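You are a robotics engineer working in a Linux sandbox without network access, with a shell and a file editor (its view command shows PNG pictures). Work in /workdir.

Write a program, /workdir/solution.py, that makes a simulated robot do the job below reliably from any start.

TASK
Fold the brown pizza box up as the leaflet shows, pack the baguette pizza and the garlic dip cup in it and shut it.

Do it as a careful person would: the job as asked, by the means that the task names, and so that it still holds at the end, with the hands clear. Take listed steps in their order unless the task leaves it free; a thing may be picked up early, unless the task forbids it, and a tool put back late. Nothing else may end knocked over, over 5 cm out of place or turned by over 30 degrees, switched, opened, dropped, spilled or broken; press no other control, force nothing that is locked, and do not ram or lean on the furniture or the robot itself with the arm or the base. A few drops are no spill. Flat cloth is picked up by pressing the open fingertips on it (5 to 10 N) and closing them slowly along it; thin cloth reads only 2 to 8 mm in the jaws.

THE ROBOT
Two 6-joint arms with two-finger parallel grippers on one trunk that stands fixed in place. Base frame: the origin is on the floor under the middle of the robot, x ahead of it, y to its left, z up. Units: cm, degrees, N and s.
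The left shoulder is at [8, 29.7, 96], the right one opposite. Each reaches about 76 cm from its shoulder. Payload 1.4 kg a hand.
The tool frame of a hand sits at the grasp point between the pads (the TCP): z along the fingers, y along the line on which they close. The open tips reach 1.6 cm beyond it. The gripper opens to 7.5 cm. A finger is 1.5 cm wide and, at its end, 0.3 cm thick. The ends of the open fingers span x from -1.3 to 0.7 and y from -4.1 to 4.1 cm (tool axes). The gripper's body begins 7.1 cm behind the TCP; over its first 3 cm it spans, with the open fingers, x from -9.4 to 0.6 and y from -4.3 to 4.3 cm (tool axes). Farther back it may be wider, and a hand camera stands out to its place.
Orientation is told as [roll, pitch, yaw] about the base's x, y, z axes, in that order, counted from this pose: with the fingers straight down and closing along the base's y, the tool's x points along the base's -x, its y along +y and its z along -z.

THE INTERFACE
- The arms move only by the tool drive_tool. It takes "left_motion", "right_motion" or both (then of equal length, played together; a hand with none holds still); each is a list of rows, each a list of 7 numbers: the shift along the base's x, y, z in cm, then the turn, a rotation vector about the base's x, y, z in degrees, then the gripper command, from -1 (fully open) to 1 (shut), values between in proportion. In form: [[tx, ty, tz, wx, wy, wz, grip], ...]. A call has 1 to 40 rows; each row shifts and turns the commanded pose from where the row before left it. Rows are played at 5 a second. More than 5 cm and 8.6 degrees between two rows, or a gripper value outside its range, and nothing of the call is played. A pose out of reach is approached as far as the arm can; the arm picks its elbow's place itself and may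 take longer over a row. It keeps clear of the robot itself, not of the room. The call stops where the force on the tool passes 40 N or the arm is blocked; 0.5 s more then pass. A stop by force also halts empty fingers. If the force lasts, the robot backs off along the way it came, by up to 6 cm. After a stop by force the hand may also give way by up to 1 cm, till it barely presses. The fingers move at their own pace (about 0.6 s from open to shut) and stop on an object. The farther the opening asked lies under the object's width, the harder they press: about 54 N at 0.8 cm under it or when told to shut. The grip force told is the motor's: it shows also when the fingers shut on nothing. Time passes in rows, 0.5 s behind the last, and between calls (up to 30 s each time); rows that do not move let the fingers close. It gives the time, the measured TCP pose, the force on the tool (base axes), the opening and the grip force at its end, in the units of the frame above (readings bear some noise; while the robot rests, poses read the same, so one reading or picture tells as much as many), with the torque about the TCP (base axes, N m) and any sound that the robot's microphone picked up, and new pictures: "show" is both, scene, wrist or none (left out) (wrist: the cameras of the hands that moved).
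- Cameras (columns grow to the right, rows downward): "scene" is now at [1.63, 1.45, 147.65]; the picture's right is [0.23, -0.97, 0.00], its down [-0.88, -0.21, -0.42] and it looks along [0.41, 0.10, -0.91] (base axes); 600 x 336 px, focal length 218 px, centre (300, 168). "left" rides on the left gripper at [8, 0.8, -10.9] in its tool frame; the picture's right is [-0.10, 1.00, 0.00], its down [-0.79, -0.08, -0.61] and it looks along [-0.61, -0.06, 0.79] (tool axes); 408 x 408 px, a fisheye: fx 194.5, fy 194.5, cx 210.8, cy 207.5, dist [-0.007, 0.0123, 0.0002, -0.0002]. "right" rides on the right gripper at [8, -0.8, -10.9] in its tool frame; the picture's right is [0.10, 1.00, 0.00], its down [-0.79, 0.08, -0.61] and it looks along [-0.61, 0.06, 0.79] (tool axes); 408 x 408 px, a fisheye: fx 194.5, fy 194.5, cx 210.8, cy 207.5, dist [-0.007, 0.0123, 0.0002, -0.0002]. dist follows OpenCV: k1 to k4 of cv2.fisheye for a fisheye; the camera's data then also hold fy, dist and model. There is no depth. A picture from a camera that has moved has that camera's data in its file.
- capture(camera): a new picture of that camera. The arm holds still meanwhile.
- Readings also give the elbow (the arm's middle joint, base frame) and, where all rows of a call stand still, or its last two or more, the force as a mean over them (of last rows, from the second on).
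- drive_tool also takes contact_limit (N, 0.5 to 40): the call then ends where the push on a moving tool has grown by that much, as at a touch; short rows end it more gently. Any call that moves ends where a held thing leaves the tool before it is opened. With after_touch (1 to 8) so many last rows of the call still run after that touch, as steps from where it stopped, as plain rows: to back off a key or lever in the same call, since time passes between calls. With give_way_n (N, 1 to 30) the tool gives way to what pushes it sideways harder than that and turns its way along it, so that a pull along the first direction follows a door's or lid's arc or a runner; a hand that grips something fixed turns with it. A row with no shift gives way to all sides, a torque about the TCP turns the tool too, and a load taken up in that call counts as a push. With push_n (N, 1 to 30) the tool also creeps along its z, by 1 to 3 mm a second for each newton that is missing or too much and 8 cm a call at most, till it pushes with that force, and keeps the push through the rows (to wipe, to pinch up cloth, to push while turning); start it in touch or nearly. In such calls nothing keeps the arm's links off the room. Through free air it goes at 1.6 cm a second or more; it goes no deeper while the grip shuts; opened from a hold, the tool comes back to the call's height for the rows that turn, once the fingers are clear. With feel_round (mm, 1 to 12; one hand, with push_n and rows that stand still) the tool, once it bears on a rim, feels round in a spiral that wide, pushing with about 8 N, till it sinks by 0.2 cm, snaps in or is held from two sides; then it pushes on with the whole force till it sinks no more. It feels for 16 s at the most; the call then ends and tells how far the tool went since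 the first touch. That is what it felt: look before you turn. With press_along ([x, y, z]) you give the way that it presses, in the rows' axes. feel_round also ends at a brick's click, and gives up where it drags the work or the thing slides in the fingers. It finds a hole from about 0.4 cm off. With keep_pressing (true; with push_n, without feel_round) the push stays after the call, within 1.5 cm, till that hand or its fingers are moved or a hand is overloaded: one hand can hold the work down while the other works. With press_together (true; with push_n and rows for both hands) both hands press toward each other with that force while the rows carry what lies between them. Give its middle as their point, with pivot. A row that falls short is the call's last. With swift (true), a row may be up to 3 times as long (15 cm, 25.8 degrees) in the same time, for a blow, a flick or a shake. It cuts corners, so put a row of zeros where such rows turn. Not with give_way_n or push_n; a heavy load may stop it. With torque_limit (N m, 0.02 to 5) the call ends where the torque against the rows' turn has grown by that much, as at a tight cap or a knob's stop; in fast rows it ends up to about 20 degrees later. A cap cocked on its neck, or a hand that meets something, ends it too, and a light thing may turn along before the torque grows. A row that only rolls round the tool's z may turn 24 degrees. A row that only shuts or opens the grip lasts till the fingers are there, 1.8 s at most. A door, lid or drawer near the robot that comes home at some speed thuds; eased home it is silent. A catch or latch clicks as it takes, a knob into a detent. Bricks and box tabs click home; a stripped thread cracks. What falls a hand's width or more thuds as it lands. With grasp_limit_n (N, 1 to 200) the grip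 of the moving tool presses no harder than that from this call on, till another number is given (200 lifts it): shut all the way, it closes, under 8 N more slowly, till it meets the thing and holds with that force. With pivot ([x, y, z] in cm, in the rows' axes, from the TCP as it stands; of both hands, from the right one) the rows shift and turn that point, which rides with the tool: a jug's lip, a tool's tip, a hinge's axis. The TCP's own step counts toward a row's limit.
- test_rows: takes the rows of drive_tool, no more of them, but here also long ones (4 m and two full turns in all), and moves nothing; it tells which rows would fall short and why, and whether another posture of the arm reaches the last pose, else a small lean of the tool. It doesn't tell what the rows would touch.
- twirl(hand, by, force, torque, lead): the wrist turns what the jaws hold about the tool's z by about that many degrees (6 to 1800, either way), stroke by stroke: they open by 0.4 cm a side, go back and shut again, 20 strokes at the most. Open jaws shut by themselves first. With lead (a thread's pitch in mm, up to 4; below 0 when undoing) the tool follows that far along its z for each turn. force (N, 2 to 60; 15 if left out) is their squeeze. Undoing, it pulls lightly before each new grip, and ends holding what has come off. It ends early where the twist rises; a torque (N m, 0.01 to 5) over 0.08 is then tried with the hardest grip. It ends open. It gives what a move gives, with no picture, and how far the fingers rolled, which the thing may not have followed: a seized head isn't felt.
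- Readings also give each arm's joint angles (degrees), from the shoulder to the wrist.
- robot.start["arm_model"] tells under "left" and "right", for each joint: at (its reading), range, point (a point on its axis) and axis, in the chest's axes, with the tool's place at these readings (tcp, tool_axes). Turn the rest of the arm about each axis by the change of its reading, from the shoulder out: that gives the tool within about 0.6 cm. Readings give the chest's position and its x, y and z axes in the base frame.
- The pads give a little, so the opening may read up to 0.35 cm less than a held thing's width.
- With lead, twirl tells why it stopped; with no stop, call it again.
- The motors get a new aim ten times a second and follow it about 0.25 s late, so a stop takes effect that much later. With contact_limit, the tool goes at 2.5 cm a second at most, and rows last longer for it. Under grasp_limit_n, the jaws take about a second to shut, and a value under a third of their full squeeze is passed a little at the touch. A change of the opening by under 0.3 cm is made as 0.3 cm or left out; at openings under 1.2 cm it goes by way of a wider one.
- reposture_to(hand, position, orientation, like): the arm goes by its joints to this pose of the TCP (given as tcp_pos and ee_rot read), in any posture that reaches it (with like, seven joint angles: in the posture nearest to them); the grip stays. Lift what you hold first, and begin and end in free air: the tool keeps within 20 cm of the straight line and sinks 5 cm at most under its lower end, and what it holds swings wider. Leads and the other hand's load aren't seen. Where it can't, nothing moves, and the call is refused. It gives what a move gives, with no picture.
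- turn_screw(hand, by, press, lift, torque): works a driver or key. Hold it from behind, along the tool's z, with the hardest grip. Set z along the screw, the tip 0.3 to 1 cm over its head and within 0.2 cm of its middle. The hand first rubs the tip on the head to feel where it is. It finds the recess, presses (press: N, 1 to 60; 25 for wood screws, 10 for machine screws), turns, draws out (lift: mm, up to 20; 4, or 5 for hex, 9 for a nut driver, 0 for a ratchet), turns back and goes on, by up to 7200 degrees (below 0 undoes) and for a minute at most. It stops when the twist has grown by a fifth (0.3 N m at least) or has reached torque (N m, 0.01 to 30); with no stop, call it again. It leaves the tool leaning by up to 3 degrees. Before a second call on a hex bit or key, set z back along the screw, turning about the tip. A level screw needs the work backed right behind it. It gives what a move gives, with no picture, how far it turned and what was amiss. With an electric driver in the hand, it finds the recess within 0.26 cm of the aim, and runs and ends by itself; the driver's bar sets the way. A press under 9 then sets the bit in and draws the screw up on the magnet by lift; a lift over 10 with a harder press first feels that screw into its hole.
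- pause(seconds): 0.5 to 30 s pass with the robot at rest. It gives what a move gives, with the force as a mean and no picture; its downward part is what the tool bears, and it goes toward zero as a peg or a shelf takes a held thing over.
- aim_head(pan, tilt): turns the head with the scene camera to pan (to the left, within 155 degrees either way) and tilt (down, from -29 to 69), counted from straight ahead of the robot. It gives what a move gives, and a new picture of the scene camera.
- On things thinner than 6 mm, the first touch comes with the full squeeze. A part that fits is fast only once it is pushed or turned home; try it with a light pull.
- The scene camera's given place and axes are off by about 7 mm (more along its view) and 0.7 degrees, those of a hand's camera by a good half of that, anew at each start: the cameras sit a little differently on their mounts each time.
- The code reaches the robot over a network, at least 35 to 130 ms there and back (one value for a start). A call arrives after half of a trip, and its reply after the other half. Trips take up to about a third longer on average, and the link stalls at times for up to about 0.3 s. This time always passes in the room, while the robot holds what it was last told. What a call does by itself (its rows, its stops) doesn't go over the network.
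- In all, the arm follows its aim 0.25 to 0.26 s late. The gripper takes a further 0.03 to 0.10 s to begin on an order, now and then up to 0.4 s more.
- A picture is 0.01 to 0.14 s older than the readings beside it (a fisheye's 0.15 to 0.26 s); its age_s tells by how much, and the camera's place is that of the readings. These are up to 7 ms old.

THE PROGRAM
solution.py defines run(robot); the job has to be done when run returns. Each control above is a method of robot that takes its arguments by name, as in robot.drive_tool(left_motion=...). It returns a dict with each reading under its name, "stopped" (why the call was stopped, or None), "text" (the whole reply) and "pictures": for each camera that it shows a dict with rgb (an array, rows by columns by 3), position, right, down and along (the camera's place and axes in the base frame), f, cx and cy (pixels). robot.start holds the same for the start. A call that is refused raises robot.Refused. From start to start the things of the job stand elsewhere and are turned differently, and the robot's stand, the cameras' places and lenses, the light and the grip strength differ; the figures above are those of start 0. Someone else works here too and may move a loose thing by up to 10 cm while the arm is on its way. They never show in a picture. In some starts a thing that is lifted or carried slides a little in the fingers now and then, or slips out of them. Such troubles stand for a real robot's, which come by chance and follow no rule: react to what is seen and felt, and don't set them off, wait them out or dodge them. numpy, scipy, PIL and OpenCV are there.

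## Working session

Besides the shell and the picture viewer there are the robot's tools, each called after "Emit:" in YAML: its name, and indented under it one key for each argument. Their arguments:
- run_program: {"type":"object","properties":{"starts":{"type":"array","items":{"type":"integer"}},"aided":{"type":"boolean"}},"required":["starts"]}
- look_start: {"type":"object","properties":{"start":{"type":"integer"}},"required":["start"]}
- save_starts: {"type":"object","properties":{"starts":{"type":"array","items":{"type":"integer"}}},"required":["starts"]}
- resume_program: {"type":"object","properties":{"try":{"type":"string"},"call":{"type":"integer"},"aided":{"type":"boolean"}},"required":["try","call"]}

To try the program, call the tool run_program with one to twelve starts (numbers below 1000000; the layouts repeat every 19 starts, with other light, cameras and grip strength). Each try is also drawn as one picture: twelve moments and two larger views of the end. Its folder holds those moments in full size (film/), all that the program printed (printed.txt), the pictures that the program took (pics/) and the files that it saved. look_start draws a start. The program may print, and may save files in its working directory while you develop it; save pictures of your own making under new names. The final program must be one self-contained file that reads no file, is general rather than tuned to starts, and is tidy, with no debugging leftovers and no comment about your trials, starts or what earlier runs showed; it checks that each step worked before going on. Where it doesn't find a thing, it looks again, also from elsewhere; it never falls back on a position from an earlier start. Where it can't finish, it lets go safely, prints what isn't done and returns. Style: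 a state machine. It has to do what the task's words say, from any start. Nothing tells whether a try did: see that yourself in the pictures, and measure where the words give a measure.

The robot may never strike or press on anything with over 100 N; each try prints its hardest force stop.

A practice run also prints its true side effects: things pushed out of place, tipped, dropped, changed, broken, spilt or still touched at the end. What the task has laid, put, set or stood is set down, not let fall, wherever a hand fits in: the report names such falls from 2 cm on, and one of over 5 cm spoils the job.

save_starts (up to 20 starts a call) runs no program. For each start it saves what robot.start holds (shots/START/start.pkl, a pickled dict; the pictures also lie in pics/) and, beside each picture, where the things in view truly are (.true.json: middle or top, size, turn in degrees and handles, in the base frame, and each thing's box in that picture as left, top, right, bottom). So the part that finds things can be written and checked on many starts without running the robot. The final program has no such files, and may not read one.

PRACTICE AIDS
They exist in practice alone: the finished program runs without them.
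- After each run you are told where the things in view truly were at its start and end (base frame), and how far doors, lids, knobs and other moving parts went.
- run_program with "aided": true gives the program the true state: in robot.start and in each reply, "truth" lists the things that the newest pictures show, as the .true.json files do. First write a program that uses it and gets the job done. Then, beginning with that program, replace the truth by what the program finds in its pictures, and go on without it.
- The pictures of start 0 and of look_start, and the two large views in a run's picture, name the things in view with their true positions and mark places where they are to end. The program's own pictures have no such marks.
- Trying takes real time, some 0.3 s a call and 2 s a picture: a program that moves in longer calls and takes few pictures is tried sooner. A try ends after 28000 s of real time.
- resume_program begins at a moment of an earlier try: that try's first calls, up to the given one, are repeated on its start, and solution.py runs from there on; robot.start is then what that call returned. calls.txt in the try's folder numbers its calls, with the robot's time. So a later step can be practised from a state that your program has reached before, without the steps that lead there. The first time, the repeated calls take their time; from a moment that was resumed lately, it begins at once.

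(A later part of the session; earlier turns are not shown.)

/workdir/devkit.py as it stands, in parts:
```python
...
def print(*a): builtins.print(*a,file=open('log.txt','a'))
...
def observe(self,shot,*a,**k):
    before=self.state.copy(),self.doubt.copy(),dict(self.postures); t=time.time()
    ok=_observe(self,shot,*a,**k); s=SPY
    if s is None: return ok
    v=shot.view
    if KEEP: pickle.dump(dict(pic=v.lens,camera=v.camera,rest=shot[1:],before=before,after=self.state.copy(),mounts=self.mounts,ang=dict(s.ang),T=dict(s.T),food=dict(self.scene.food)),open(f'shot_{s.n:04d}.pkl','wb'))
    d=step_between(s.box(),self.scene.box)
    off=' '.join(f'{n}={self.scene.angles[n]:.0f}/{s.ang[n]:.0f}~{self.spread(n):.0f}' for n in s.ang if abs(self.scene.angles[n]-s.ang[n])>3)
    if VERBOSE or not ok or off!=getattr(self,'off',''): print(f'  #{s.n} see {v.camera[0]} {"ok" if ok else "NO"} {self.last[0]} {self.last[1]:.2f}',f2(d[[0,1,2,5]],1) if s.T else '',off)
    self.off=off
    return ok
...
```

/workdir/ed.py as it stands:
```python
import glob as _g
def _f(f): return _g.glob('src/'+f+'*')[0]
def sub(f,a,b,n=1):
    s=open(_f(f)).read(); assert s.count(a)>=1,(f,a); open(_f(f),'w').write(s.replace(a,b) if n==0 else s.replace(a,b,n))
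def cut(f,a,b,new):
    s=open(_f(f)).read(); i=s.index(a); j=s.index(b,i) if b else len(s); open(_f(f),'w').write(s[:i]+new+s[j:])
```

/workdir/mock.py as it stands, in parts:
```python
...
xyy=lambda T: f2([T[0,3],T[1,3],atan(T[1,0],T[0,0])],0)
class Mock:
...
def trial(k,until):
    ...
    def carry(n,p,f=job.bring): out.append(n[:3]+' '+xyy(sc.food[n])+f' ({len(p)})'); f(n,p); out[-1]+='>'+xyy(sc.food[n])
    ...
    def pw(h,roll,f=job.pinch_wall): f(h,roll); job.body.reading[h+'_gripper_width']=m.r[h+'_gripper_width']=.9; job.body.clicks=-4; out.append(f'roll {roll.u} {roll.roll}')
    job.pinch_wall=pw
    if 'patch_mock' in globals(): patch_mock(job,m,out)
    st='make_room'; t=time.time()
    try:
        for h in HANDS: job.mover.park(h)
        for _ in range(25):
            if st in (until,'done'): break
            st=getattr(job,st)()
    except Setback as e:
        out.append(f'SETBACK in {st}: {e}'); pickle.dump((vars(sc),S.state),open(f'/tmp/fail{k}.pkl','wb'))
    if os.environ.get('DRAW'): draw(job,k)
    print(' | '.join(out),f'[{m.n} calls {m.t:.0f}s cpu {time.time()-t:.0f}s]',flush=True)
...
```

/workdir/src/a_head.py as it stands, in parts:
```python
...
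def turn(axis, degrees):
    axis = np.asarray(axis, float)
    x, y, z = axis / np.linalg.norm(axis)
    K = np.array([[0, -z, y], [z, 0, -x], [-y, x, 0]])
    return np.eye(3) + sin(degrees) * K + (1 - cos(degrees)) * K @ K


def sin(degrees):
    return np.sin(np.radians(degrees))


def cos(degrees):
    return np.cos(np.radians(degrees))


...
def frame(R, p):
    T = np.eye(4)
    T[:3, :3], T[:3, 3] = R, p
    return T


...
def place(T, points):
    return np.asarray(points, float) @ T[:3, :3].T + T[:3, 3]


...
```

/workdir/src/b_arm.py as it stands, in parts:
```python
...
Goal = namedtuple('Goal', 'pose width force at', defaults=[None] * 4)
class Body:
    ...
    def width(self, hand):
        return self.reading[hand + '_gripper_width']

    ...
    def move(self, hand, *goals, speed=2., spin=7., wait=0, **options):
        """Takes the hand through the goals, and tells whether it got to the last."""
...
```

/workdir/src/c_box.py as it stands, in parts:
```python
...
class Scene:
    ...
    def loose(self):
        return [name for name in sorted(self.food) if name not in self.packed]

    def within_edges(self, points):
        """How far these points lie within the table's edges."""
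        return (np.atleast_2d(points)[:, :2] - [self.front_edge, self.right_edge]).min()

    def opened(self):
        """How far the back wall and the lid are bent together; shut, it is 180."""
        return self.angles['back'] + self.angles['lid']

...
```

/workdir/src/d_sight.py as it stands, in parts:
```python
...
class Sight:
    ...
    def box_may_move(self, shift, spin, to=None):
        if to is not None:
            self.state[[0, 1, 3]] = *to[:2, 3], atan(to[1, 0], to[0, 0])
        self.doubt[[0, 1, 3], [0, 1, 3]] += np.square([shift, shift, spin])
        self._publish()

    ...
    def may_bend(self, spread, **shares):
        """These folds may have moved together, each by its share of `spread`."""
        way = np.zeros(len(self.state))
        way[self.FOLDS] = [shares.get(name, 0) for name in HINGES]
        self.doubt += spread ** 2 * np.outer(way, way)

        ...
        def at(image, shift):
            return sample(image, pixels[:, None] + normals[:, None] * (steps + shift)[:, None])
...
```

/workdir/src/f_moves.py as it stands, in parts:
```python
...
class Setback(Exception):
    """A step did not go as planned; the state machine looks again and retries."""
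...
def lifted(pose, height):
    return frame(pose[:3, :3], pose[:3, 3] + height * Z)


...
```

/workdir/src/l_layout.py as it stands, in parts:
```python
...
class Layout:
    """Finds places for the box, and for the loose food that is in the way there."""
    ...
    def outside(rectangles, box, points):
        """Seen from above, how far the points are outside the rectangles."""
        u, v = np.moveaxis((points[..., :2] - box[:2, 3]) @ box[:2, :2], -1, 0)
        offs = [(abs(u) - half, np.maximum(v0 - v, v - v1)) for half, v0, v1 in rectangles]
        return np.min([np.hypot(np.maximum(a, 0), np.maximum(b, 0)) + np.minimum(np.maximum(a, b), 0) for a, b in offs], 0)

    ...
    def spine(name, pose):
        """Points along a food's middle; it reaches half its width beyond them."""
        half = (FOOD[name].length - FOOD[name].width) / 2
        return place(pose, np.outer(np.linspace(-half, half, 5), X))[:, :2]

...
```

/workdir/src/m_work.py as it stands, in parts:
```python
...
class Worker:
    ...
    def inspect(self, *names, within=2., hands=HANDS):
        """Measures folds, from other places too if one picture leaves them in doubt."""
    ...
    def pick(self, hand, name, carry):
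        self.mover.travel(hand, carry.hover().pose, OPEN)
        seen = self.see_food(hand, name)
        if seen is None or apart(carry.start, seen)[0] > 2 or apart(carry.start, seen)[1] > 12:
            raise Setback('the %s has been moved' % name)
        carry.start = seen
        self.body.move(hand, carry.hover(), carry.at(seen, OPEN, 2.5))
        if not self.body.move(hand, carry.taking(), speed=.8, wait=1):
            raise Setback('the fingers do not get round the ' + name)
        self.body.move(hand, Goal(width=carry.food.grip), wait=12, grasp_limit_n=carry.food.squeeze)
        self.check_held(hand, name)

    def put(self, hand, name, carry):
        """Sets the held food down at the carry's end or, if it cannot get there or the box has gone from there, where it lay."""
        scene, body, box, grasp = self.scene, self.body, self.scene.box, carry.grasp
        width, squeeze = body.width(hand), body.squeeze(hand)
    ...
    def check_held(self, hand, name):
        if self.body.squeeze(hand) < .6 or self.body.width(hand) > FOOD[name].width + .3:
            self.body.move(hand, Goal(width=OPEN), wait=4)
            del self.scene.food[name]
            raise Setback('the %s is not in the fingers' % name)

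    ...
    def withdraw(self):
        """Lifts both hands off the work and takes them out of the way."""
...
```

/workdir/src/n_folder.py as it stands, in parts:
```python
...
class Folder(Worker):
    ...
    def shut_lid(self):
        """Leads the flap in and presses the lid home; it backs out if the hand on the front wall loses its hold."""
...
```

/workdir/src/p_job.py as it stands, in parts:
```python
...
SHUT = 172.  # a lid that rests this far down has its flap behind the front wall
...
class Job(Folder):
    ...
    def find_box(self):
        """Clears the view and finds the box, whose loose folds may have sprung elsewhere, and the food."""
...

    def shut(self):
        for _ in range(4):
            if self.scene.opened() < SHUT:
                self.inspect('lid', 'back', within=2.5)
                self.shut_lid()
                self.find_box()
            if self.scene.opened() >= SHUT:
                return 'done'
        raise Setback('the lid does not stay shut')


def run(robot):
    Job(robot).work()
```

```bash
cd /workdir && cat src/a_head.py; sed -n 1,146p src/b_arm.py
```

```text
"""Folds the pizza box, packs the baguette and the dip cup, and shuts the lid.

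Lengths are in cm, angles in degrees, forces in N. A pose is a 4x4 matrix.
The box's frame: u across the box, v from the front wall to the lid, z up from the table.
"""
from collections import Counter, namedtuple
from contextlib import suppress
from functools import cache, cached_property

import cv2
import numpy as np
from scipy.ndimage import map_coordinates
from scipy.optimize import least_squares
from scipy.spatial.distance import cdist
from scipy.spatial.transform import Rotation

HANDS = ('left', 'right')
X, Y, Z = np.eye(3)


def turn(axis, degrees):
    axis = np.asarray(axis, float)
    x, y, z = axis / np.linalg.norm(axis)
    K = np.array([[0, -z, y], [z, 0, -x], [-y, x, 0]])
    return np.eye(3) + sin(degrees) * K + (1 - cos(degrees)) * K @ K


def sin(degrees):
    return np.sin(np.radians(degrees))


def cos(degrees):
    return np.cos(np.radians(degrees))


def atan(y, x):
    return np.degrees(np.arctan2(y, x))


def unit(v):
    return v / (np.linalg.norm(v, axis=-1, keepdims=True) + 1e-12)


def cross(a, b):
    return np.array([a[1] * b[2] - a[2] * b[1], a[2] * b[0] - a[0] * b[2], a[0] * b[1] - a[1] * b[0]])


def frame(R, p):
    T = np.eye(4)
    T[:3, :3], T[:3, 3] = R, p
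    return T


def inverse(T):
    return frame(T[:3, :3].T, -T[:3, :3].T @ T[:3, 3])


def place(T, points):
    return np.asarray(points, float) @ T[:3, :3].T + T[:3, 3]


def nudge(x):
    """The small move of a rotation vector x[:3] and a shift x[3:]."""
    return frame(Rotation.from_rotvec(x[:3], degrees=True).as_matrix(), x[3:6])


def step_between(A, B):
    """Shift and rotation vector, in the outer axes, that lead from pose A to pose B."""
    return np.r_[B[:3, 3] - A[:3, 3], Rotation.from_matrix(B[:3, :3] @ A[:3, :3].T).as_rotvec(degrees=True)]


def apart(A, B):
    """Distance and angle between two poses."""
    step = step_between(A, B)
    return np.linalg.norm(step[:3]), np.linalg.norm(step[3:])

# ---------------------------------------------------------------- the arms

SHOULDER = {'left': np.array([6., 30., 96.]), 'right': np.array([6., -30., 96.])}
UPPER, FORE, FORE_BEND, WRIST, HAND_LEN, HAND_OFF = 26.4, 25.22, 13.76, 7.4, 16.62, 4.41
JOINT_STIFFNESS = np.radians([80., 80, 80, 10, 10, 10])  # N m per degree
TIP, OPEN = 1.6, 7.5
FINGERS_DOWN = np.diag([-1., 1, -1])
CAMERA_AT = np.array([8., 0, -10.9])
SHUT_FINGERS = np.array([(x, s * (.3 + .28 * up), -up) for up in np.arange(0, 4.5, .25)
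                         for x in np.linspace(.6, -.6 - .9 * up, 4) for s in (-1, 1)])  # their hull, from the tip
Links = namedtuple('Links', 'tool axes points')


def other(hand):
    return HANDS[hand == 'left']


def joints_of(hand, T):
    """The six joint angles for a tool pose; out of reach, the arm is stretched."""
    R = T[:3, :3]
    W = T[:3, 3] - R @ [HAND_OFF, 0, HAND_LEN] - SHOULDER[hand]
    q1 = atan(W[1], W[0])
    out, side = np.array([cos(q1), sin(q1), 0]), np.array([-sin(q1), cos(q1), 0])
    across = R[:, 2] @ side
    d = unit(R[:, 2] - across * side)
    k = cross(d, side)
    J = W - WRIST * d - 2 * out
    span = np.hypot(J @ out, J[2])
    bend = np.degrees(np.arccos(np.clip((span ** 2 - UPPER ** 2 - FORE ** 2) / (2 * UPPER * FORE), -1, 1)))
    q2 = atan(J @ out, J[2]) - atan(FORE * sin(bend), UPPER + FORE * cos(bend))
    q3 = bend + FORE_BEND
    q4 = 180 - atan(d @ out, -d[2]) - q2 - q3
    q5 = np.degrees(np.arcsin(np.clip(across, -1, 1)))
    q6 = atan(R[:, 1] @ k, -R[:, 0] @ k)
    return np.array([q1, q2, q3, q4, q5, q6])


def leeway(q):
    """The least margin to a joint's limit or to the stretched elbow."""
    return min(q[2] - FORE_BEND - 8, 175 - q[2], 88 - abs(q[3]), 88 - abs(q[4]), 118 - abs(q[5]))


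def links_of(hand, q):
    """The tool pose and the joints' axes at these joint angles."""
    out, side = np.array([cos(q[0]), sin(q[0]), 0]), np.array([-sin(q[0]), cos(q[0]), 0])
    fore, pitch = q[1] + q[2] - FORE_BEND, 180 - q[1] - q[2] - q[3]
    S = SHOULDER[hand] + 2 * out
    E = S + UPPER * (sin(q[1]) * out + cos(q[1]) * Z)
    J = E + FORE * (sin(fore) * out + cos(fore) * Z)
    d = sin(pitch) * out - cos(pitch) * Z
    W, k = J + WRIST * d, cross(d, side)
    z = cos(q[4]) * d + sin(q[4]) * side
    x = -cos(q[5]) * k + sin(q[5]) * cross(k, z)
    tool = frame(np.array([x, cross(z, x), z]).T, W + HAND_OFF * x + HAND_LEN * z)
    return Links(tool, np.array([Z, side, side, side, k, z]), np.array([SHOULDER[hand], S, E, J, W, W]))


def torques(links, force, at):
    return (np.cross(at - links.points, force) * links.axes).sum(1) / 100


def weight_torques(links):
    _, S, E, J, W, _ = links.points
    total = np.zeros(6)
    for weight, at, carried_by in ((10, place(links.tool, [-3.5, 0, -12]), 6), (4, W, 4),
                                   (10, (E + 2 * J) / 3, 3), (15, (S + 2 * E) / 3, 2)):
        total[:carried_by] += torques(links, -weight * Z, at)[:carried_by]
    return total


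class Arm:
    """Relates where the tool is read to where it truly is.

    The errors are six joint offsets, the mount's tilt (2) and shift (3), the give of the elbow and of the
    wrist under load, the turn (3) and shift (3) of the camera, and six offsets that hold only near one posture.
    """
    USUAL = np.r_[np.zeros(11), .2, .45, np.zeros(12)]
    SPREAD = np.r_[1, 1.5, 1.5, 3, 2, 2, 1, 1, 1, .7, .5, .15, .25, .35, .35, .35, .25, .25, .45, .15, .15, .2, .4, .4, .4]
    CAMERA, PASSING = slice(13, 19), slice(19, 25)

    def __init__(self, hand):
        self.hand = hand
        self.errors = self.USUAL.copy()

    def _mount(self, errors):
        S = SHOULDER[self.hand]
        return frame(np.eye(3), S) @ nudge(np.r_[errors[6:8], 0, errors[8:11]]) @ frame(np.eye(3), -S)

    @staticmethod
    def _give(errors):
        return np.array([0, 0, errors[11], errors[12], errors[12], errors[12]])

    def true_pose(self, read, load=0., errors=None):
        errors = self.errors if errors is None else errors
        q = joints_of(self.hand, read)
        links = links_of(self.hand, q)
        bent = links_of(self.hand, q + errors[:6] + errors[self.PASSING] + self._give(errors) * (weight_torques(links) + load)).tool
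        return self._mount(errors) @ bent @ inverse(links.tool) @ read

    def command(self, T, force=None, at=None):
        """Joint angles to ask for so that the tool is truly at T and exerts `force` at the point `at`."""
        back = inverse(self._mount(self.errors))
        q = joints_of(self.hand, back @ T)
        links, give = links_of(self.hand, q), self._give(self.errors)
        q = q - self.errors[:6] - self.errors[self.PASSING] - give * weight_torques(links)
        if force is not None:
            q = q + torques(links, force, place(back, at)) * (1 / JOINT_STIFFNESS + give)
        return q


def hand_balls(width):
    """Spheres (x, y, z, radius) in the tool's frame that cover the gripper and its camera."""
    balls = [(x, y, -7.8, 1.3) for x in (-8.2, -5.7, -3.1, -.5) for y in (-3.2, -1.1, 1.1, 3.2)]
    balls += [(-4.4, 0, z, 3.2) for z in (-10.5, -13, -15.5)]
    balls += [(x, 0, -12, .9) for x in (0, 1.5, 3, 4.5, 6)] + [(8.6, 0, -11.8, 2.2)]
    finger = ((-.7, 1.1, -5.8, 1.4), (-3, 1.1, -5.8, 1.4), (-5.3, 1.1, -5.8, 1.4), (-7.8, 1.1, -6.2, 1.5),
              (-.4, .8, -3.4, 1), (-2.2, .8, -3.4, 1), (-4, .7, -3.6, .9), (-.2, .5, -1.6, .7),
              (-1.4, .5, -1.6, .7), (-2.5, .5, -1.9, .6), (0, .3, -.2, .5), (-1.2, .3, -.2, .5), (0, .15, 1.1, .4))
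    balls += [(x, s * (width / 2 + y), z, r) for s in (-1, 1) for x, y, z, r in finger]
    return np.array(balls)


def arm_balls(hand, q, width):
    """Spheres over the hand and wrist, and spheres over the upper arm and forearm."""
    links = links_of(hand, q)
    _, S, E, J, W, _ = links.points
    side, k = links.axes[1], links.axes[4]
    balls = hand_balls(width)
    wrist = [[*(J + 1.5 * side), 4], [*(J - 1.5 * side), 4], [*(W + 3.5 * k), 3.8], [*(W + 8 * k), 4.2], [*W, 3.6]]
    knee = E + 6 * (sin(q[1] + q[2] - 90) * cross(side, Z) + cos(q[1] + q[2] - 90) * Z)
    t = np.linspace(0, 1, 6)[:, None]
    return (np.vstack([np.c_[place(links.tool, balls[:, :3]), balls[:, 3]], wrist]),
            np.vstack([np.c_[S + t * (E - S), 4.5 + 1.5 * t], np.c_[knee + t * (J - knee), 5.2 - 1.4 * t]]))


def body_gap(hand, q, width):
    """How far the hand is from the zone that the robot keeps free round its platform, mast and upper arm."""
    balls, arm = arm_balls(hand, q, width)
    platform = np.hypot(np.maximum(balls[:, 0] - 16.5, 0), np.maximum(balls[:, 2] - 89, 0))
    mast = np.hypot(balls[:, 0], balls[:, 1]) - 13
    return min((np.minimum(platform, mast) - balls[:, 3]).min(), gap(balls[:-5], arm[:6])) - .9


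def gap(A, B):
    return (cdist(A[:, :3], B[:, :3]) - A[:, None, 3] - B[None, :, 3]).min(initial=99.)
```

```bash
cd /workdir && grep -l "not in the fingers" runs/0[78]*/log.txt; ls -d runs/08[0-8]* | wc -l; grep -B9 -A2 "not in the fingers" runs/08*/log.txt | grep -v " see " | cut -c1-170 | head -70; cat src/k_food.py
```

```text
runs/072_start30/log.txt
runs/076_start22/log.txt
runs/076_start54/log.txt
runs/084_start62/log.txt
runs/085_start81/log.txt
47
runs/084_start62/log.txt-=== make_room at #23 t=58 #23 
runs/084_start62/log.txt-SLIDE 47.1 13.2 -16.4 -> 40.0 15.0 2.0
runs/084_start62/log.txt-  #25 food baguette  43.8 -8.3 144.0 true 43.9 -8.4 75.3 144.0 1.0
runs/084_start62/log.txt-CARRY right baguette 43.8 -8.3 144.0 -> 56.5 -12.9 180.0 true 43.9 -8.4 75.3 144.0 1.0
runs/084_start62/log.txt-  #27 food baguette  43.9 -8.3 144.0 true 43.9 -8.4 75.3 144.0 1.0
runs/084_start62/log.txt-  #30 held right 4.75 2.2 0.2 -0.1 -1.0 true 44.3 -7.9 75.4 148.0 2.0
runs/084_start62/log.txt-  #31 ! stopped in row 8 (right hand): the held thing left the tool; the commanded pose is now the measured one
runs/084_start62/log.txt-  #31 held right 4.24 2.5 0.3 -0.1 -1.0 true 47.5 -9.0 75.3 157.0 0.0
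runs/084_start62/log.txt-  #32 held right 4.2 0.1 0.3 -0.0 -1.0 true 47.5 -9.0 75.3 158.0 0.0
runs/084_start62/log.txt:make_room: the baguette is not in the fingers
runs/084_start62/log.txt-=== make_room at #37 t=95 #37 
runs/084_start62/log.txt-SLIDE 47.1 13.2 -16.6 -> 40.0 15.0 2.0
--
runs/085_start81/log.txt-  #560 food baguette  56.6 -14.0 -178.5 true 56.8 -14.0 75.3 -179.0 0.0
runs/085_start81/log.txt-CARRY right baguette 56.6 -14.0 -178.5 -> 39.6 10.5 -163.6 true 56.8 -14.0 75.3 -179.0 0.0
runs/085_start81/log.txt-  #562 food baguette  56.4 -14.2 -178.5 true 56.8 -14.0 75.3 -179.0 0.0
runs/085_start81/log.txt-  #565 held right 6.64 3.0 0.3 0.0 -1.0 true 56.8 -14.0 75.3 -179.0 0.0
runs/085_start81/log.txt:pack: the baguette is not in the fingers
--
runs/085_start81/log.txt-  #574 food baguette  56.5 -14.0 1.5 true 56.8 -14.0 75.3 -179.0 0.0
runs/085_start81/log.txt-CARRY right baguette 56.5 -14.0 1.5 -> 39.7 10.4 16.4 true 56.8 -14.0 75.3 -179.0 0.0
runs/085_start81/log.txt-  #576 food baguette  56.5 -14.2 1.5 true 56.8 -14.0 75.3 -179.0 0.0
runs/085_start81/log.txt-  #579 held right 6.06 3.3 0.3 0.0 -1.0 true 56.8 -14.0 75.3 -179.0 0.0
runs/085_start81/log.txt:pack: the baguette is not in the fingers


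# ---------------------------------------------------------------- carrying the food

def grasps(name):
    """Tool poses on a food in its own frame, each with a cost. A far cup is taken flatly and short of its middle."""
    height = 1.9 if name == 'baguette' else 2.2
    usual = [(roll, 0) for roll in (0, 15, -15, 30, -30, -38, -45)]
    for yaw in (0, 180) if name == 'baguette' else range(0, 360, 20):
        for roll, short in usual + [(-45, 1.), (-50, 1.)]:
            for lean in (0, 10, -10):
                R = turn(Z, yaw) @ turn(X, lean) @ FINGERS_DOWN @ turn(Y, roll)
                at = (height - abs(roll) / 90 + abs(lean) / 30) * Z - short * turn(Z, yaw) @ X
                yield frame(R, at), abs(roll) / 100 + abs(lean) / 25 + short / 2


class Carry:
    """Takes a food from one pose to another, as low as the things on the way allow."""
    SAG, HIGH = 1.2, 6.8  # how far it may slide down in the fingers, and the lift that then still clears a wall

    def __init__(self, name, start, end, grasp):
        self.food, self.start, self.end, self.grasp = FOOD[name], start, end, grasp
        self.release = self.food.width + 1

    def at(self, pose, width=None, lift=0.):
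        return Goal(lifted(pose @ self.grasp, lift), width)

    def hover(self):
        return self.at(self.start, OPEN, 5)

    def taking(self):
        return self.at(self.start, OPEN)

    def carrying(self, obstacles):
        """Goals up to a place over the end."""
        count = int(max(np.array(apart(self.start, self.end)) / [2, 8])) + 2
        poses = [between(self.start, self.end, t) for t in np.linspace(0, 1, count)]
        poses = [lifted(pose, self.end[2, 3] - pose[2, 3]) for pose in poses]
        held = np.vstack([self.food.balls, self.food.balls - [0, 0, self.SAG, 0], hand_at(Goal(self.grasp, self.food.width))])
        lifts = [next((lift for lift in (1.8, 3.8, 5.2) if gap(np.c_[place(lifted(pose, lift), held[:, :3]), held[:, 3]], obstacles) > 1), self.HIGH)
                 for pose in poses]
        return [self.at(pose, lift=max(lifts[max(k - 1, 0):k + 2])) for k, pose in enumerate(poses)]

    def setting(self):
        return self.at(self.end, lift=.35)

    def leaving(self):
        return [self.at(self.end, self.release, .35)] * 4 + [self.at(self.end, self.release, 6)]

    def outline(self):
        return [self.taking(), self.at(self.end, self.release), self.hover(), self.leaving()[-1],
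                self.at(between(self.start, self.end, .5), self.food.width, self.HIGH)]
```

```bash
cd /workdir && cat src/e_bench.py src/l_layout.py
```

```text
# ---------------------------------------------------------------- finding the food, the table's edges and the clutter

class TopView:
    """A picture redrawn on a level plane; rows run along the base's x and columns along its y."""

    def __init__(self, sight, shot, level, low, high, cell):
        self.low, self.cell, self.camera = np.array(low, float), cell, sight.camera(shot)
        x, y = np.mgrid[low[0]:high[0]:cell, low[1]:high[1]:cell]
        self.points = np.stack([x, y, np.full(x.shape, level)], -1)
        self.pixels = shot.view.project(self.camera, self.points)

    def of(self, image):
        return np.float32(sample(np.float32(image), self.pixels))

    def spot(self, row, column):
        return self.low + self.cell * np.array([row, column])

    def hidden(self, balls, margin):
        near = self.points[::4, ::4]
        hidden = behind(balls, self.camera[:3, 3], near.reshape(-1, 3), margin).reshape(near.shape[:2])
        return np.kron(hidden, np.ones((4, 4), bool))[:self.points.shape[0], :self.points.shape[1]]


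def food_colour(view, name):
    """How much each pixel looks like this food, from 0 to 1."""
    red, blue = view.tint[..., 0], view.tint[..., 2]
    if name == 'cup':
        return np.clip((np.minimum(red + .07, blue) - .04) / .07, 0, 1)
    return np.clip(np.maximum((red - .2) / .1, (-blue - .32) / .08), 0, 1)


def food_template(food, yaw, cell, slant):
    """Positive over the food's outline as seen at this slant, negative in a band round it; the positive part sums to 1."""
    n = int((food.length / 2 + 2) / cell)
    outside = np.inf
    for rise in np.linspace(*food.coloured, 3) - np.mean(food.coloured):
        x, y = np.mgrid[-n:n + 1, -n:n + 1] * cell - rise * slant[:, None, None]
        along, across = x * cos(yaw) + y * sin(yaw), y * cos(yaw) - x * sin(yaw)
        outside = np.minimum(outside, np.hypot(np.maximum(abs(along) - (food.length - food.width) / 2, 0), across) - food.width / 2)
    template = np.clip(-(outside + .15) / .6, -1, 1) * np.clip((1.2 - outside) / .3, 0, 1)
    return np.float32(template / template[template > 0].sum())


def find_food(sight, shot, name, foot, near=None):
    """The pose of this food with its foot at that height, if the picture shows it; it is turned most like the pose `near`."""
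    food, level = FOOD[name], foot + np.mean(FOOD[name].coloured)
    colour = food_colour(shot.view, name) * shot.view.clear
    low, high = ((15, -50), (85, 70)) if near is None else (near[:2, 3] - 22, near[:2, 3] + 22)
    yaw, slant = 0., np.zeros(2)
    for cell, turns in ((.4, np.arange(0, 180, 6.)), (.12, np.arange(-7.5, 8, 1.5))):
        top = TopView(sight, shot, level, low, high, cell)
        image, yaws = top.of(2 * colour - shot.view.clear), yaw + turns * (food.length > food.width)
        scores = np.array([cv2.filter2D(image, -1, food_template(food, yaw, cell, slant), borderType=cv2.BORDER_CONSTANT)
                           for yaw in np.unique(yaws)])
        k, *best = np.unravel_index(scores.argmax(), scores.shape)
        yaw, spot = yaws[k], top.spot(*best)
        slant = (spot - top.camera[:2, 3]) / (top.camera[2, 3] - level)
        low, high = spot - food.length / 2 - 3, spot + food.length / 2 + 3
    filled = cv2.filter2D(top.of(colour), -1, np.maximum(food_template(food, yaw, cell, slant), 0))[tuple(best)]
    if near is not None:
        before = atan(near[1, 0], near[0, 0])
        yaw = before + ((yaw - before + 90) % 180 - 90) * (food.length > food.width)
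    return frame(turn(Z, yaw), [*spot, foot]) if filled > .5 and scores.max() > .55 else None


def first_line(steps, usable, start, default):
    """Going down the rows from `start`, the first one along which a brightness step runs."""
    strength = np.array([np.percentile(row[ok], 40) if ok.sum() > 25 else 0 for row, ok in zip(abs(steps), usable)])
    for row in range(start, 2, -1):
        if strength[row] > max(.012, 5 * np.median(abs(steps[usable]))):
            return row - 3 + np.argmax(strength[row - 3:row + 1])
    return max(default, 0)


def fence(points, eye, standing):
    """Spots along the rectangle round these points whose near or right side fits them best."""
    R = min((turn(Z, yaw)[:2, :2] for yaw in range(-30, 31, 2)), key=lambda R: min((points @ R).mean(0) - (points @ R).min(0)))
    points, eye = points @ R, eye @ R
    if standing:  # its upper parts only seem to lie far behind its foot
        depth = .65 * points[:, :1].min() + .35 * points[:, :1]
        points = eye + (points - eye) * (depth - eye[0]) / (points[:, :1] - eye[0])
    (x0, y0), (x1, y1) = points.min(0), points.max(0) + [10 * standing, 0]
    return np.array([point for point, _ in _along_rim([(x0, y0), (x1, y0), (x1, y1), (x0, y1)], 3, 0)]) @ R.T


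def map_bench(sight, shot):
    """Finds the table's front and right edges, and puts spheres round the other things on it."""
    scene, view, cell = sight.scene, shot.view, .5
    top = TopView(sight, shot, scene.table, (14, -50), (88, 80), cell)
    x, y = top.points[..., 0], top.points[..., 1]
    on_box = cv2.dilate(np.uint8(panel_at(place(inverse(scene.box), top.points)) >= 0), np.ones((9, 9)))
    bare = (on_box == 0) & ~top.hidden(shot.hiding, 1) & (top.of(view.inside) > .9)
    for ball in scene.food_balls():
        bare &= np.hypot(x - ball[0] - .7, y - ball[1]) > ball[3] + 3.2
    light = blur(top.of(view.light), .8)
    rightmost = min([scene.box[1, 3] - 12] + [pose[1, 3] - 1 for pose in scene.food.values()])
    row, column = np.int32(([scene.box[0, 3] - 4, rightmost] - top.low) / cell)
    right = first_line(np.gradient(light, axis=1).T, (bare & (x > x[row, 0]) & (x < 75)).T, column, column - 4)
    front = first_line(np.gradient(light, axis=0), bare & (y > y[0, right]) & (y < 60), row, row - 14)
    scene.front_edge, scene.right_edge = top.spot(front, right)

    bare &= (x > scene.front_edge + 5) & (y > scene.right_edge + 3)
    marks, printed = bare & (top.of(view.busy) > .05), bare & (top.of(view.card) > .6)
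    count, things = cv2.connectedComponents(cv2.dilate(np.uint8(marks), np.ones((25, 25))))
    balls = [NOTHING]
    for k in range(1, count):
        if (marks & (things == k)).sum() * cell ** 2 > 20:
            # The leaflet has brown drawings, stands at the back and leans away.
            standing = (printed & (things == k)).sum() * cell ** 2 > 20 and np.percentile(x[marks & (things == k)], 10) > 48
            spots = fence(top.points[marks & (things == k)][:, :2], top.camera[:2, 3], standing)
            for height in np.arange(1, 28 if standing else 5, 3.):
                balls.append(np.c_[spots + [.45 * height * standing, 0], np.tile([scene.table + height, 2.5], (len(spots), 1))])
    scene.clutter = np.vstack(balls)
    scene.clutter = scene.clutter[scene.clutter[:, 0] < 80]


# ---------------------------------------------------------------- sharing out the table

class Layout:
    """Finds places for the box, and for the loose food that is in the way there."""
    # Rectangles in the box's frame as (half width, from v, to v)
    BLANK = [(13.6, -15, 14.4), (9.3, -19.1, 35.6), (12.2, 14, 31.5)]
    WORK = [(15.5, -9, 31), (14, -16.5, 0), (9.5, -20, 37), (6.5, -28, 0)]
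    BOX, BOX_WORK = [(9.6, -10, 35.6), (12.2, 14, 31.5)], [(11, -12, 37), (14, 14, 31), (5, -19, 0)]

    def __init__(self, scene):
        self.scene, self.loose = scene, scene.loose()
        self.own, self.work = (self.BLANK, self.WORK) if scene.angles['front'] < 70 else (self.BOX, self.BOX_WORK)
        self.low = scene.clutter[scene.clutter[:, 2] < scene.table + 2]

    @cached_property
    def spots(self):
        return {name: self._spots(name) for name in self.loose}

    @staticmethod
    def outside(rectangles, box, points):
        """Seen from above, how far the points are outside the rectangles."""
        u, v = np.moveaxis((points[..., :2] - box[:2, 3]) @ box[:2, :2], -1, 0)
        offs = [(abs(u) - half, np.maximum(v0 - v, v - v1)) for half, v0, v1 in rectangles]
        return np.min([np.hypot(np.maximum(a, 0), np.maximum(b, 0)) + np.minimum(np.maximum(a, b), 0) for a, b in offs], 0)

    @staticmethod
    def spine(name, pose):
        """Points along a food's middle; it reaches half its width beyond them."""
        half = (FOOD[name].length - FOOD[name].width) / 2
        return place(pose, np.outer(np.linspace(-half, half, 5), X))[:, :2]

    def _spots(self, name):
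        """Poses on the free table, with their spines and their margins to the edges and the clutter."""
        scene, radius = self.scene, FOOD[name].width / 2
        grid = np.mgrid[28:67:1.5, scene.right_edge + radius + .8:14:1.2, 0:180:30 if name == 'baguette' else 180]
        poses = np.array([frame(turn(Z, yaw), [x, y, scene.table]) for x, y, yaw in grid.reshape(3, -1).T])
        spines = np.array([self.spine(name, pose) for pose in poses])
        from_clutter = cdist(spines.reshape(-1, 2), self.low[:, :2]).min(1, initial=99).reshape(-1, 5) - 4
        margins = np.minimum((spines - [scene.front_edge + .5, scene.right_edge]).min(2) + .5, from_clutter).min(1) - radius
        return poses[margins > 1], spines[margins > 1], margins[margins > 1]

    def _leeway(self, name, spines, station):
        """How far a food is from the work at the station and from the box's way there."""
        ways = [self.outside(self.own, between(self.scene.box, station, t), spines) for t in (.33, .67)]
        return np.min([self.outside(self.work, station, spines), *ways], 0).min(-1) - FOOD[name].width / 2

    def _places(self, name, station, others):
        """Poses for a food, the cheapest first, that keep off the spines of the others."""
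        poses, spines, margins = self.spots[name]
        margins = np.minimum(margins, self._leeway(name, spines, station) + .2)
        margins = np.minimum(margins, self.outside(self.own, self.scene.box, spines).min(1) - 2.9)
        for spine in others:
            margins = np.minimum(margins, np.linalg.norm(spines[:, :, None] - spine, axis=-1).min((1, 2)) - 6.8)
        costs = (np.linalg.norm(poses[:, :2, 3] - self.scene.food[name][:2, 3], axis=1) / 60
                 + np.maximum(poses[:, 0, 3] - 55, 0) / 25 + np.maximum(2.5 - margins, 0) / 5)
        return [(poses[k], costs[k]) for k in np.argsort(costs) if margins[k] > .7]

    def nearer(self, name):
        """Free places within easy reach for a food, each with its cost."""
        poses, spines, margins = self.spots[name]
        margins = np.minimum(margins, self.outside(self.own, self.scene.box, spines).min(1) - 5)
        for each in self.loose:
            spine = self.spine(each, self.scene.food[each])
            margins = np.minimum(margins, np.linalg.norm(spines[:, :, None] - spine, axis=-1).min((1, 2)) - 6.8 * (each != name))
        costs = abs(poses[:, 0, 3] - 42) / 15 + np.linalg.norm(poses[:, :2, 3] - self.scene.food[name][:2, 3], axis=1) / 60
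        return [(poses[k], costs[k]) for k in np.argsort(costs) if margins[k] > 1.2]

    def in_the_way(self, station, slack=0.):
        return [name for name in self.loose if self._leeway(name, self.spine(name, self.scene.food[name]), station) < -slack]

    def borne(self, station):
        """How far the spots at which the fingers pin the card lie within the table's edges."""
        return self.scene.within_edges(place(station, [(-7.8, -9, 0), (-7.8, 7, 0), (-7, 23.5, 0), (0, self.own[1][1] - 1.5, 0)]))

    def clearing(self, station):
        """The cost of clearing a station, and the moves for it: each a food with the places that it may go to."""
        now = {name: self.spine(name, self.scene.food[name]) for name in self.loose}
        in_the_way = self.in_the_way(station)
        if not in_the_way:
            return 0, []
        plans = [(np.inf, [])]
        for order in [in_the_way[:1]] * (len(in_the_way) == 1) + [self.loose, self.loose[::-1]] * (len(self.loose) > 1):
            ends, moves = {name: now[name] for name in self.loose if name not in order}, {}
            for name in sorted(order):  # the long baguette has the first choice
                earlier = [now[n] for n in order[order.index(name) + 1:]]
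                moves[name] = self._places(name, station, [*ends.values(), *earlier])
                if not moves[name]:
                    break
                ends[name] = self.spine(name, moves[name][0][0])
            else:
                plans.append((sum(1 + moves[name][0][1] for name in order), [(name, moves[name]) for name in order]))
        return min(plans, key=lambda plan: plan[0])

    def stations(self, near, count=180):
        """Places for the box that the table bears and that can be cleared, the best first."""
        scene, found = self.scene, []
        for x, y, yaw in np.mgrid[34:50:1., 5:22:2., -6:20:4.].reshape(3, -1).T:
            pose = frame(turn(Z, yaw), [x, y, scene.table])
            if self.borne(pose) > 1:
                cramped = max(2 - self.outside(self.work, pose, self.low).min(initial=99), 0)
                found.append((np.linalg.norm(([x, y, yaw] - near) * [1, .5, .35]) + 3 * cramped, pose))
        found = sorted(found, key=lambda pair: pair[0])[:count]
        found = [(cost + self.clearing(pose)[0], pose) for cost, pose in found]
        return [pose for cost, pose in sorted(found, key=lambda pair: pair[0]) if cost < np.inf]
```

```bash
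cd /workdir && ls; cat mock2.py 2>/dev/null; grep -h "has been moved\|not where it was\|does not stay in its place" runs/0[78]*/log.txt | sort | uniq -c; for f in runs/08[458]*/log.txt; do awk -v f=$f '/^=== /{st=$2} /box moved/{ if (($4*$4+$5*$5)>9 && prev !~ /slide from/ && prev !~ /box moved/) print f, st, $0} {if ($0 !~ / see /) prev=$0}' $f; done | head -20
```

```text
L
M
S
cal.pkl
cal1.py
cal2.py
cal3.py
cal4.py
crop.py
dev.py
devkit.py
e.py
e1.py
ed.py
errors.pkl
fmap.py
fmap2.py
g.py
kin.py
lib.py
mk.sh
mock.py
mock2.py
model.py
off.py
old
pics
plan_dev.py
r.py
runs
sheet.py
shots
solution.py
src
st.py
start0
t.py
t2.py
view
vis_dev.py
x.py
x1.py
x2.py
x3.py
def patch_mock(job,m,out):
    def expect(spread,f=job.sight.expect,**a):
        if len(a)==1 and list(a)[0][1:4]=='ear': a={k:80 for k in a}; f(1,**{'side'+list(a)[0][-1]:80})
        f(spread,**a)
    job.sight.expect=expect
    Stroke.gain=lambda s: (6 if s.end<100 and s.bend>70 else max(.6*(s.end-11)-s.bend,0))/.8
    Roll.turned=lambda s,t,w: setattr(s,'o',getattr(s,'o',38)+22) or s.o
    def hold(option,f=job.hold):
        try: return f(option)
        except Setback as e:
            if 'slipped' in str(e): return True
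            raise
    job.hold=hold
      2   hold: the box is not where it was
      1 pack: the baguette has been moved
      3 pack: the cup has been moved
      1 roll_front: the box does not stay in its place
      2 shut: the box is not where it was
runs/084_start64/log.txt pack   #568 box moved 8.1 12.8 26.0
runs/084_start69/log.txt raise_sides   #141 box moved -1.4 56.2 -171.0
```

```bash
cd /workdir && cat > /tmp/e.py <<'E'
exec(open('ed.py').read())
sub('m_work','''        self.body.move(hand, Goal(width=carry.food.grip), wait=12, grasp_limit_n=carry.food.squeeze)
        self.check_held(hand, name)
''','''        self.body.move(hand, Goal(width=carry.food.grip), wait=12, grasp_limit_n=carry.food.squeeze)
        if self.body.width(hand) > carry.food.width + .3:  # the fingertips drag on the table
            carry.grasp = lifted(carry.grasp, .4)
            self.body.move(hand, carry.at(seen, carry.food.grip), wait=12, grasp_limit_n=carry.food.squeeze)
        self.check_held(hand, name)
''')
cut('p_job','    def shut(self):','def run(robot)','''    def shut(self):
        for _ in range(4):
            self.sight.may_bend(5, lid=1)
            self.inspect('lid', 'back', within=2)
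            if self.scene.opened() >= SHUT:
                return 'done'
            self.shut_lid()
            self.find_box()
        raise Setback('the lid does not stay shut')


''')
E
python3 /tmp/e.py
cat > fuzz.py <<'E'
# fuzz.py seed...: the mock with one thing moved by somebody
import sys
seeds=sys.argv[1:]; sys.argv=['m','done']
exec(open('mock.py').read().replace("st=getattr(job,st)()","st=step(job,st,out)"))
base=patch_mock
def patch_mock(job,m,out):
    base(job,m,out); rng=RNG; sc=job.scene; S=job.sight; job.fails=Counter()
    what=rng.choice(['box','baguette','cup','baguette','cup']); left=[rng.integers(1,45) if what=='box' else rng.integers(1,3) if rng.random()<.3 else 1]
    def shift():
        a=rng.uniform(0,360); return rng.uniform(4,10)*np.array([cos(a),sin(a),0])
    def free(n,p):
        L=Layout(sc); sp=Layout.spine(n,p)
        return sc.within_edges(sp)>3 and L.outside(L.own,sc.box,sp).min()>3 and cdist(sp,L.low[:,:2]).min(initial=99)>5 and all(cdist(sp,Layout.spine(o,q)).min()>5.6 for o,q in sc.food.items() if o!=n)
    def pick(h,n,c,f=job.pick):
        if n==what:
            left[0]-=1
            if left[0]==0 or left[0]>0 and job.step=='pack':
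                left[0]=-1
                for _ in range(200):
                    p=frame(np.eye(3),shift())@sc.food[n]
                    if free(n,p): sc.food[n]=p; out.append(f'!!{n} to '+xyy(p)); break
        f(h,n,c)
    def sees(h,f=job.sees_box):
        if what=='box':
            left[0]-=1
            if left[0]<=0 and left[0]>-99 and not job.holding:
                left[0]=-100; old=sc.box; L=Layout(sc)
                for _ in range(200):
                    p=frame(np.eye(3),shift())@old@frame(turn(Z,rng.uniform(-15,15)),0*Z)
                    if sc.within_edges(place(p,[(u,v,0) for u in(-9,9) for v in(-9,9)]))>0 and L.outside(L.own,p,L.low).min(initial=99)>1 and all(L.outside(L.own,p,Layout.spine(o,sc.food[o])).min()>2.8 for o in sc.loose()):
                        S.box_may_move(0,0,p); out.append(f'!!box in {job.step} to '+xyy(p)); break
        return f(h)
    job.pick,job.sees_box=pick,sees
def step(job,st,out):
    job.step=st
    try: return getattr(job,st)()
    except Setback as e:
        job.fails[st]+=1; out.append(f'({e})')
        if job.fails[st]>3: raise
        job.withdraw(); return st
for s in seeds:
    RNG=np.random.default_rng(int(s)); print(s,end=' ')
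    try: trial(int(s)%19,'done')
    except Exception as e:
        import traceback; print('CRASH',repr(e),' < '.join(f'{f.name}:{f.line[:60]}' for f in traceback.extract_tb(e.__traceback__)[::-1][:3]))
E
export OMP_NUM_THREADS=1 OPENBLAS_NUM_THREADS=1; (python3 fuzz.py $(seq 100 2 175) > /tmp/f0 2>&1 &) ; timeout 560 python3 fuzz.py $(seq 101 2 175) > /tmp/f1 2>&1; cat /tmp/f0 /tmp/f1 | wc -l;  cat /tmp/f0 /tmp/f1 | grep "SETBACK\|CRASH" | sed 's/.*!!/!!/' | cut -c1-330
```

```text
46
!!cup to 70 -1 0 | (the cup has been moved) | cup 70 -1 0 (1) | (no way to carry the cup) | cup 70 -1 0 (1) | (no way to carry the cup) | cup 70 -1 0 (1) | (no way to carry the cup) | SETBACK in pack: no way to carry the cup [320 calls 1181s cpu 20s]
```

```bash
cd /workdir && sed -i '/        self.last = count, share/d' src/d_sight.py && sed -i 's/ {self.last\[0\]} {self.last\[1\]:.2f}//' devkit.py && cat src/*.py > /tmp/all.py && awk 'length>120' /tmp/all.py | wc -l; awk 'length>130' /tmp/all.py | wc -l; awk 'length>140' /tmp/all.py | wc -l; python3 -m pyflakes /tmp/all.py 2>&1 | head; python3 - <<'E'
import ast,re
s=open('/tmp/all.py').read(); t=ast.parse(s)
names=set()
for n in ast.walk(t):
    if isinstance(n,(ast.FunctionDef,ast.ClassDef)): names.add(n.name)
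    if isinstance(n,ast.Name) and isinstance(n.ctx,ast.Store): names.add(n.id)
    if isinstance(n,ast.Attribute) and isinstance(n.ctx,ast.Store): names.add(n.attr)
    if isinstance(n,ast.alias): names.add(n.asname or n.name)
print([n for n in names if len(re.findall(r'\b'+n+r'\b',s))<2])
E
grep -n "force(" /tmp/all.py | head; cat /tmp/f0 | wc -l
```

```text
93
37
13
python3.13: No module named pyflakes
['PLACE', 'least_squares']
259:    def force(self, hand):
24
```

```bash
cd /workdir; pgrep -fa fuzz; cat /tmp/f0 /tmp/f1 | wc -l; cat /tmp/f0 /tmp/f1 | grep "SETBACK\|CRASH" | sed 's/.*!!/!!/' | cut -c1-200; grep -n "self.last" src/*.py devkit.py; grep -n "length>\|PLACE\|least_squares" src/*.py; cat src/*.py | awk 'length>130{print FILENAME": "length": "$0}' | cut -c1-175
```

```text
61
!!cup to 70 -1 0 | (the cup has been moved) | cup 70 -1 0 (1) | (no way to carry the cup) | cup 70 -1 0 (1) | (no way to carry the cup) | cup 70 -1 0 (1) | (no way to carry the cup) | SETBACK in pack:
src/g_fold.py:34:        self.last = self.lean, self.start_width()
src/g_fold.py:97:            self.last, reached = (lean, width), bend
src/g_fold.py:106:        lean, width = self.last
src/a_head.py:13:from scipy.optimize import least_squares
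src/d_sight.py:113:    PLACE, FOLDS = slice(0, 4), slice(4, 18)
-: 132:         bent = links_of(self.hand, q + errors[:6] + errors[self.PASSING] + self._give(errors) * (weight_torques(links) + load)).tool
-: 135:             aim = self.aim[hand] if goal.pose is None else links_of(hand, self.arms[hand].command(goal.pose, goal.force, goal.at)).tool
-: 143: FOOD = {'baguette': Food(15., 5.2, 2.6, 4.3, 3., (1.9, 2.6), np.array([(x, y, 1.3, 1.5) for x in np.linspace(-6, 6, 9) for y in (-1.2, 1.2)])),
-: 135:         'cup': Food(5.4, 5.4, 2.9, 4.8, 5., (2.8, 2.9), np.array([(1.4 * cos(a), 1.4 * sin(a), 1.8, 1.5) for a in range(0, 360, 60)]))}
-: 135:         middle, outward, face = self.placed(frames, self.PANEL, self.POINT), np.einsum('nij,nj->ni', axes, self.OUTWARD), axes[:, :, 2]
-: 137:         keep = (sample(np.float32(view.inside), pixels) > .9) & ~behind(hiding, place(box, camera[:3, 3]), place(box, edges.points), .15)
-: 132:                     pixels = view.project(inverse(self._box(x)) @ self.camera(shot, x), Edges.placed(self._frames(x), panel, local))
-: 135:             scores = np.array([sample(image, view.project(camera, shifts[:, None] + points @ turn(Z, yaw).T)) @ signs for yaw in yaws])
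-: 132:         outside = np.minimum(outside, np.hypot(np.maximum(abs(along) - (food.length - food.width) / 2, 0), across) - food.width / 2)
-: 140:             near_ends = [tight - .3 + growth * np.linalg.norm((pose - at)[:3, 3]) for at, tight in map(margins, (tuple(start), tuple(end)))]
-: 132:         return [self.hover(), self.goal(self.first, 1.2)] + [self.goal(bend, push=2) for bend in np.linspace(self.first, 85, 7)[1:]]
-: 150:         return [self.pinching(0, self.HELD)] + [self.goal((-8.2, 1.6), 0, width) for width in (2, 4, 6, OPEN, OPEN)] + [self.goal((-7.5, 9), 0, OPEN)]
-: 161:         return [self.hover(), self.landing()[-1], self.raising()[-1], *[self.turning(over, 14) for over in (60, 100, 140)], self.straddling(), self.pinching(10)]
-: 131:         v, z = lid_point(opened, np.interp(opened, [60, 160], [15.3, self.ALONG]), -np.interp(opened + lean, [70, 110], [2.6, .3]))
-: 141:         return tip_goal(R, place(self.box, [self.u, v + aside, max(z, .6) + lift]), push * self.box[:3, :3] @ [0, -sin(opened), cos(opened)])
-: 138:         along = [self.straddle(self.AJAR, lid_point(self.AJAR, self.ALONG + width, -.3 - .1 * width)) for width in np.arange(.8, 7.3, .8)]
-: 141:         return [self.straddle(174, np.array([-8.6, 5.3]), 1.5), self.straddle(175, np.array([-9.5, 5.8])), self.pressing(3), self.pressing()]
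-: 149:         lifts = [next((lift for lift in (1.8, 3.8, 5.2) if gap(np.c_[place(lifted(pose, lift), held[:, :3]), held[:, 3]], obstacles) > 1), self.HIGH)
-: 137:             costs = 1 - marks / marks.max() + [sum(np.linalg.norm(sight - s) < .4 for n, s in used if n == name) / 2 for sight in sights]
-: 132:                 sights = [(-Z, 0)] + [(slanted(azimuth, slant), slant / 80) for azimuth in range(-90, 91, 45) for slant in (20, 40)]
-: 139:         spots = [(u, v) for u in (0, 3, -3, 5.5, -5.5) for v in (4, 0, -3, -5.5, 6)] if scene.packed else [(0, 4), (0, 0), (3, 4), (-3, 4)]
-: 142:         slides = [(Slide(scene.box, station, (u, v), yaw, roll, spread), abs(roll) / 60 + abs(v - 4) / 30 + abs(u) / 15 + (OPEN - spread) / 5)
-: 132:         options = [Option(hand, slide, cost) for slide, cost in slides if gap(hand_at(slide.goal(0)), aboard) > .4 for hand in HANDS
-: 144:             if body.squeeze(hand) < .6 * squeeze or body.width(hand) < width - .15:  # it has slid down, and must not be pressed on to the floor
-: 150:         strokes = [(Stroke(self.scene.box, flap, bend, goal, along, roll, flip, needed * effort), 3 * (1 - effort) + abs(roll) / 70 + abs(along) / 25)
-: 146:         options = [Option(hand, stroke, cost + self.mover.way(hand, stroke.hover().pose) / 150 + .4 * self.misses[name, hand, stroke.choices[:3]])
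-: 133:         return self.mover.choose(options, self.scene.obstacles(flap.panels + (EARS if name.startswith('side') else ())), least=least)
-: 133:             body.move(hand, *stroke.bending(), speed=1.3, spin=3.5, wait=25 if stroke.end > 135 else 3, grasp_limit_n=stroke.squeeze)
-: 132:         axes = [(R, cost + .3 * (R[:, 2] @ away > -.1)) for R, cost in free_axes([away, unit(away + out), out, home], (10, 20, 30))]
-: 141:                                    for (R, cost), by in zip(axes, turns) if by < 110 for sweep in [EarSweep(scene, ear, end, R0, R)]], *room)
-: 140:             hold = roll and self.plan_hold('left', [(u / 2, 4, CARD), (u / 2, 7, CARD)], -26 * Z - 4 * scene.box[:3, 1], swept(roll), least)
-: 133:         """Shuts the jaws on the two walls: hard if the tabs scrape along the floor, but in the end so lightly that they can sink."""
-: 137:                                       for top in (80, 70, 60) for roll in (*ROLLS, 38, -38) for flip in (1, -1)], obstacles, least=least)
-: 137:                                        np.vstack([scene.lid_balls(90, 100, 110), swept(lift or push), swept(push)]), least, (20, 35, 45))
-: 146:             spots = [(u, v, 0, max(7.8 - room, 0) / 3 + np.hypot(u, v) / 20) for u in np.linspace(-4.3, 4.3, 5) for v in np.linspace(-4.3, 4.3, 5)
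-: 143:         return [(self.scene.box @ frame(turn(Z, yaw), [u, v + .4, CARD]), cost) for u, v, yaw, cost in sorted(spots, key=lambda spot: spot[3])]
-: 133:         print('The box is folded, packed and shut.' if state == 'done' else 'Not done: ' + ', '.join(STEPS[STEPS.index(self.step):]))
```

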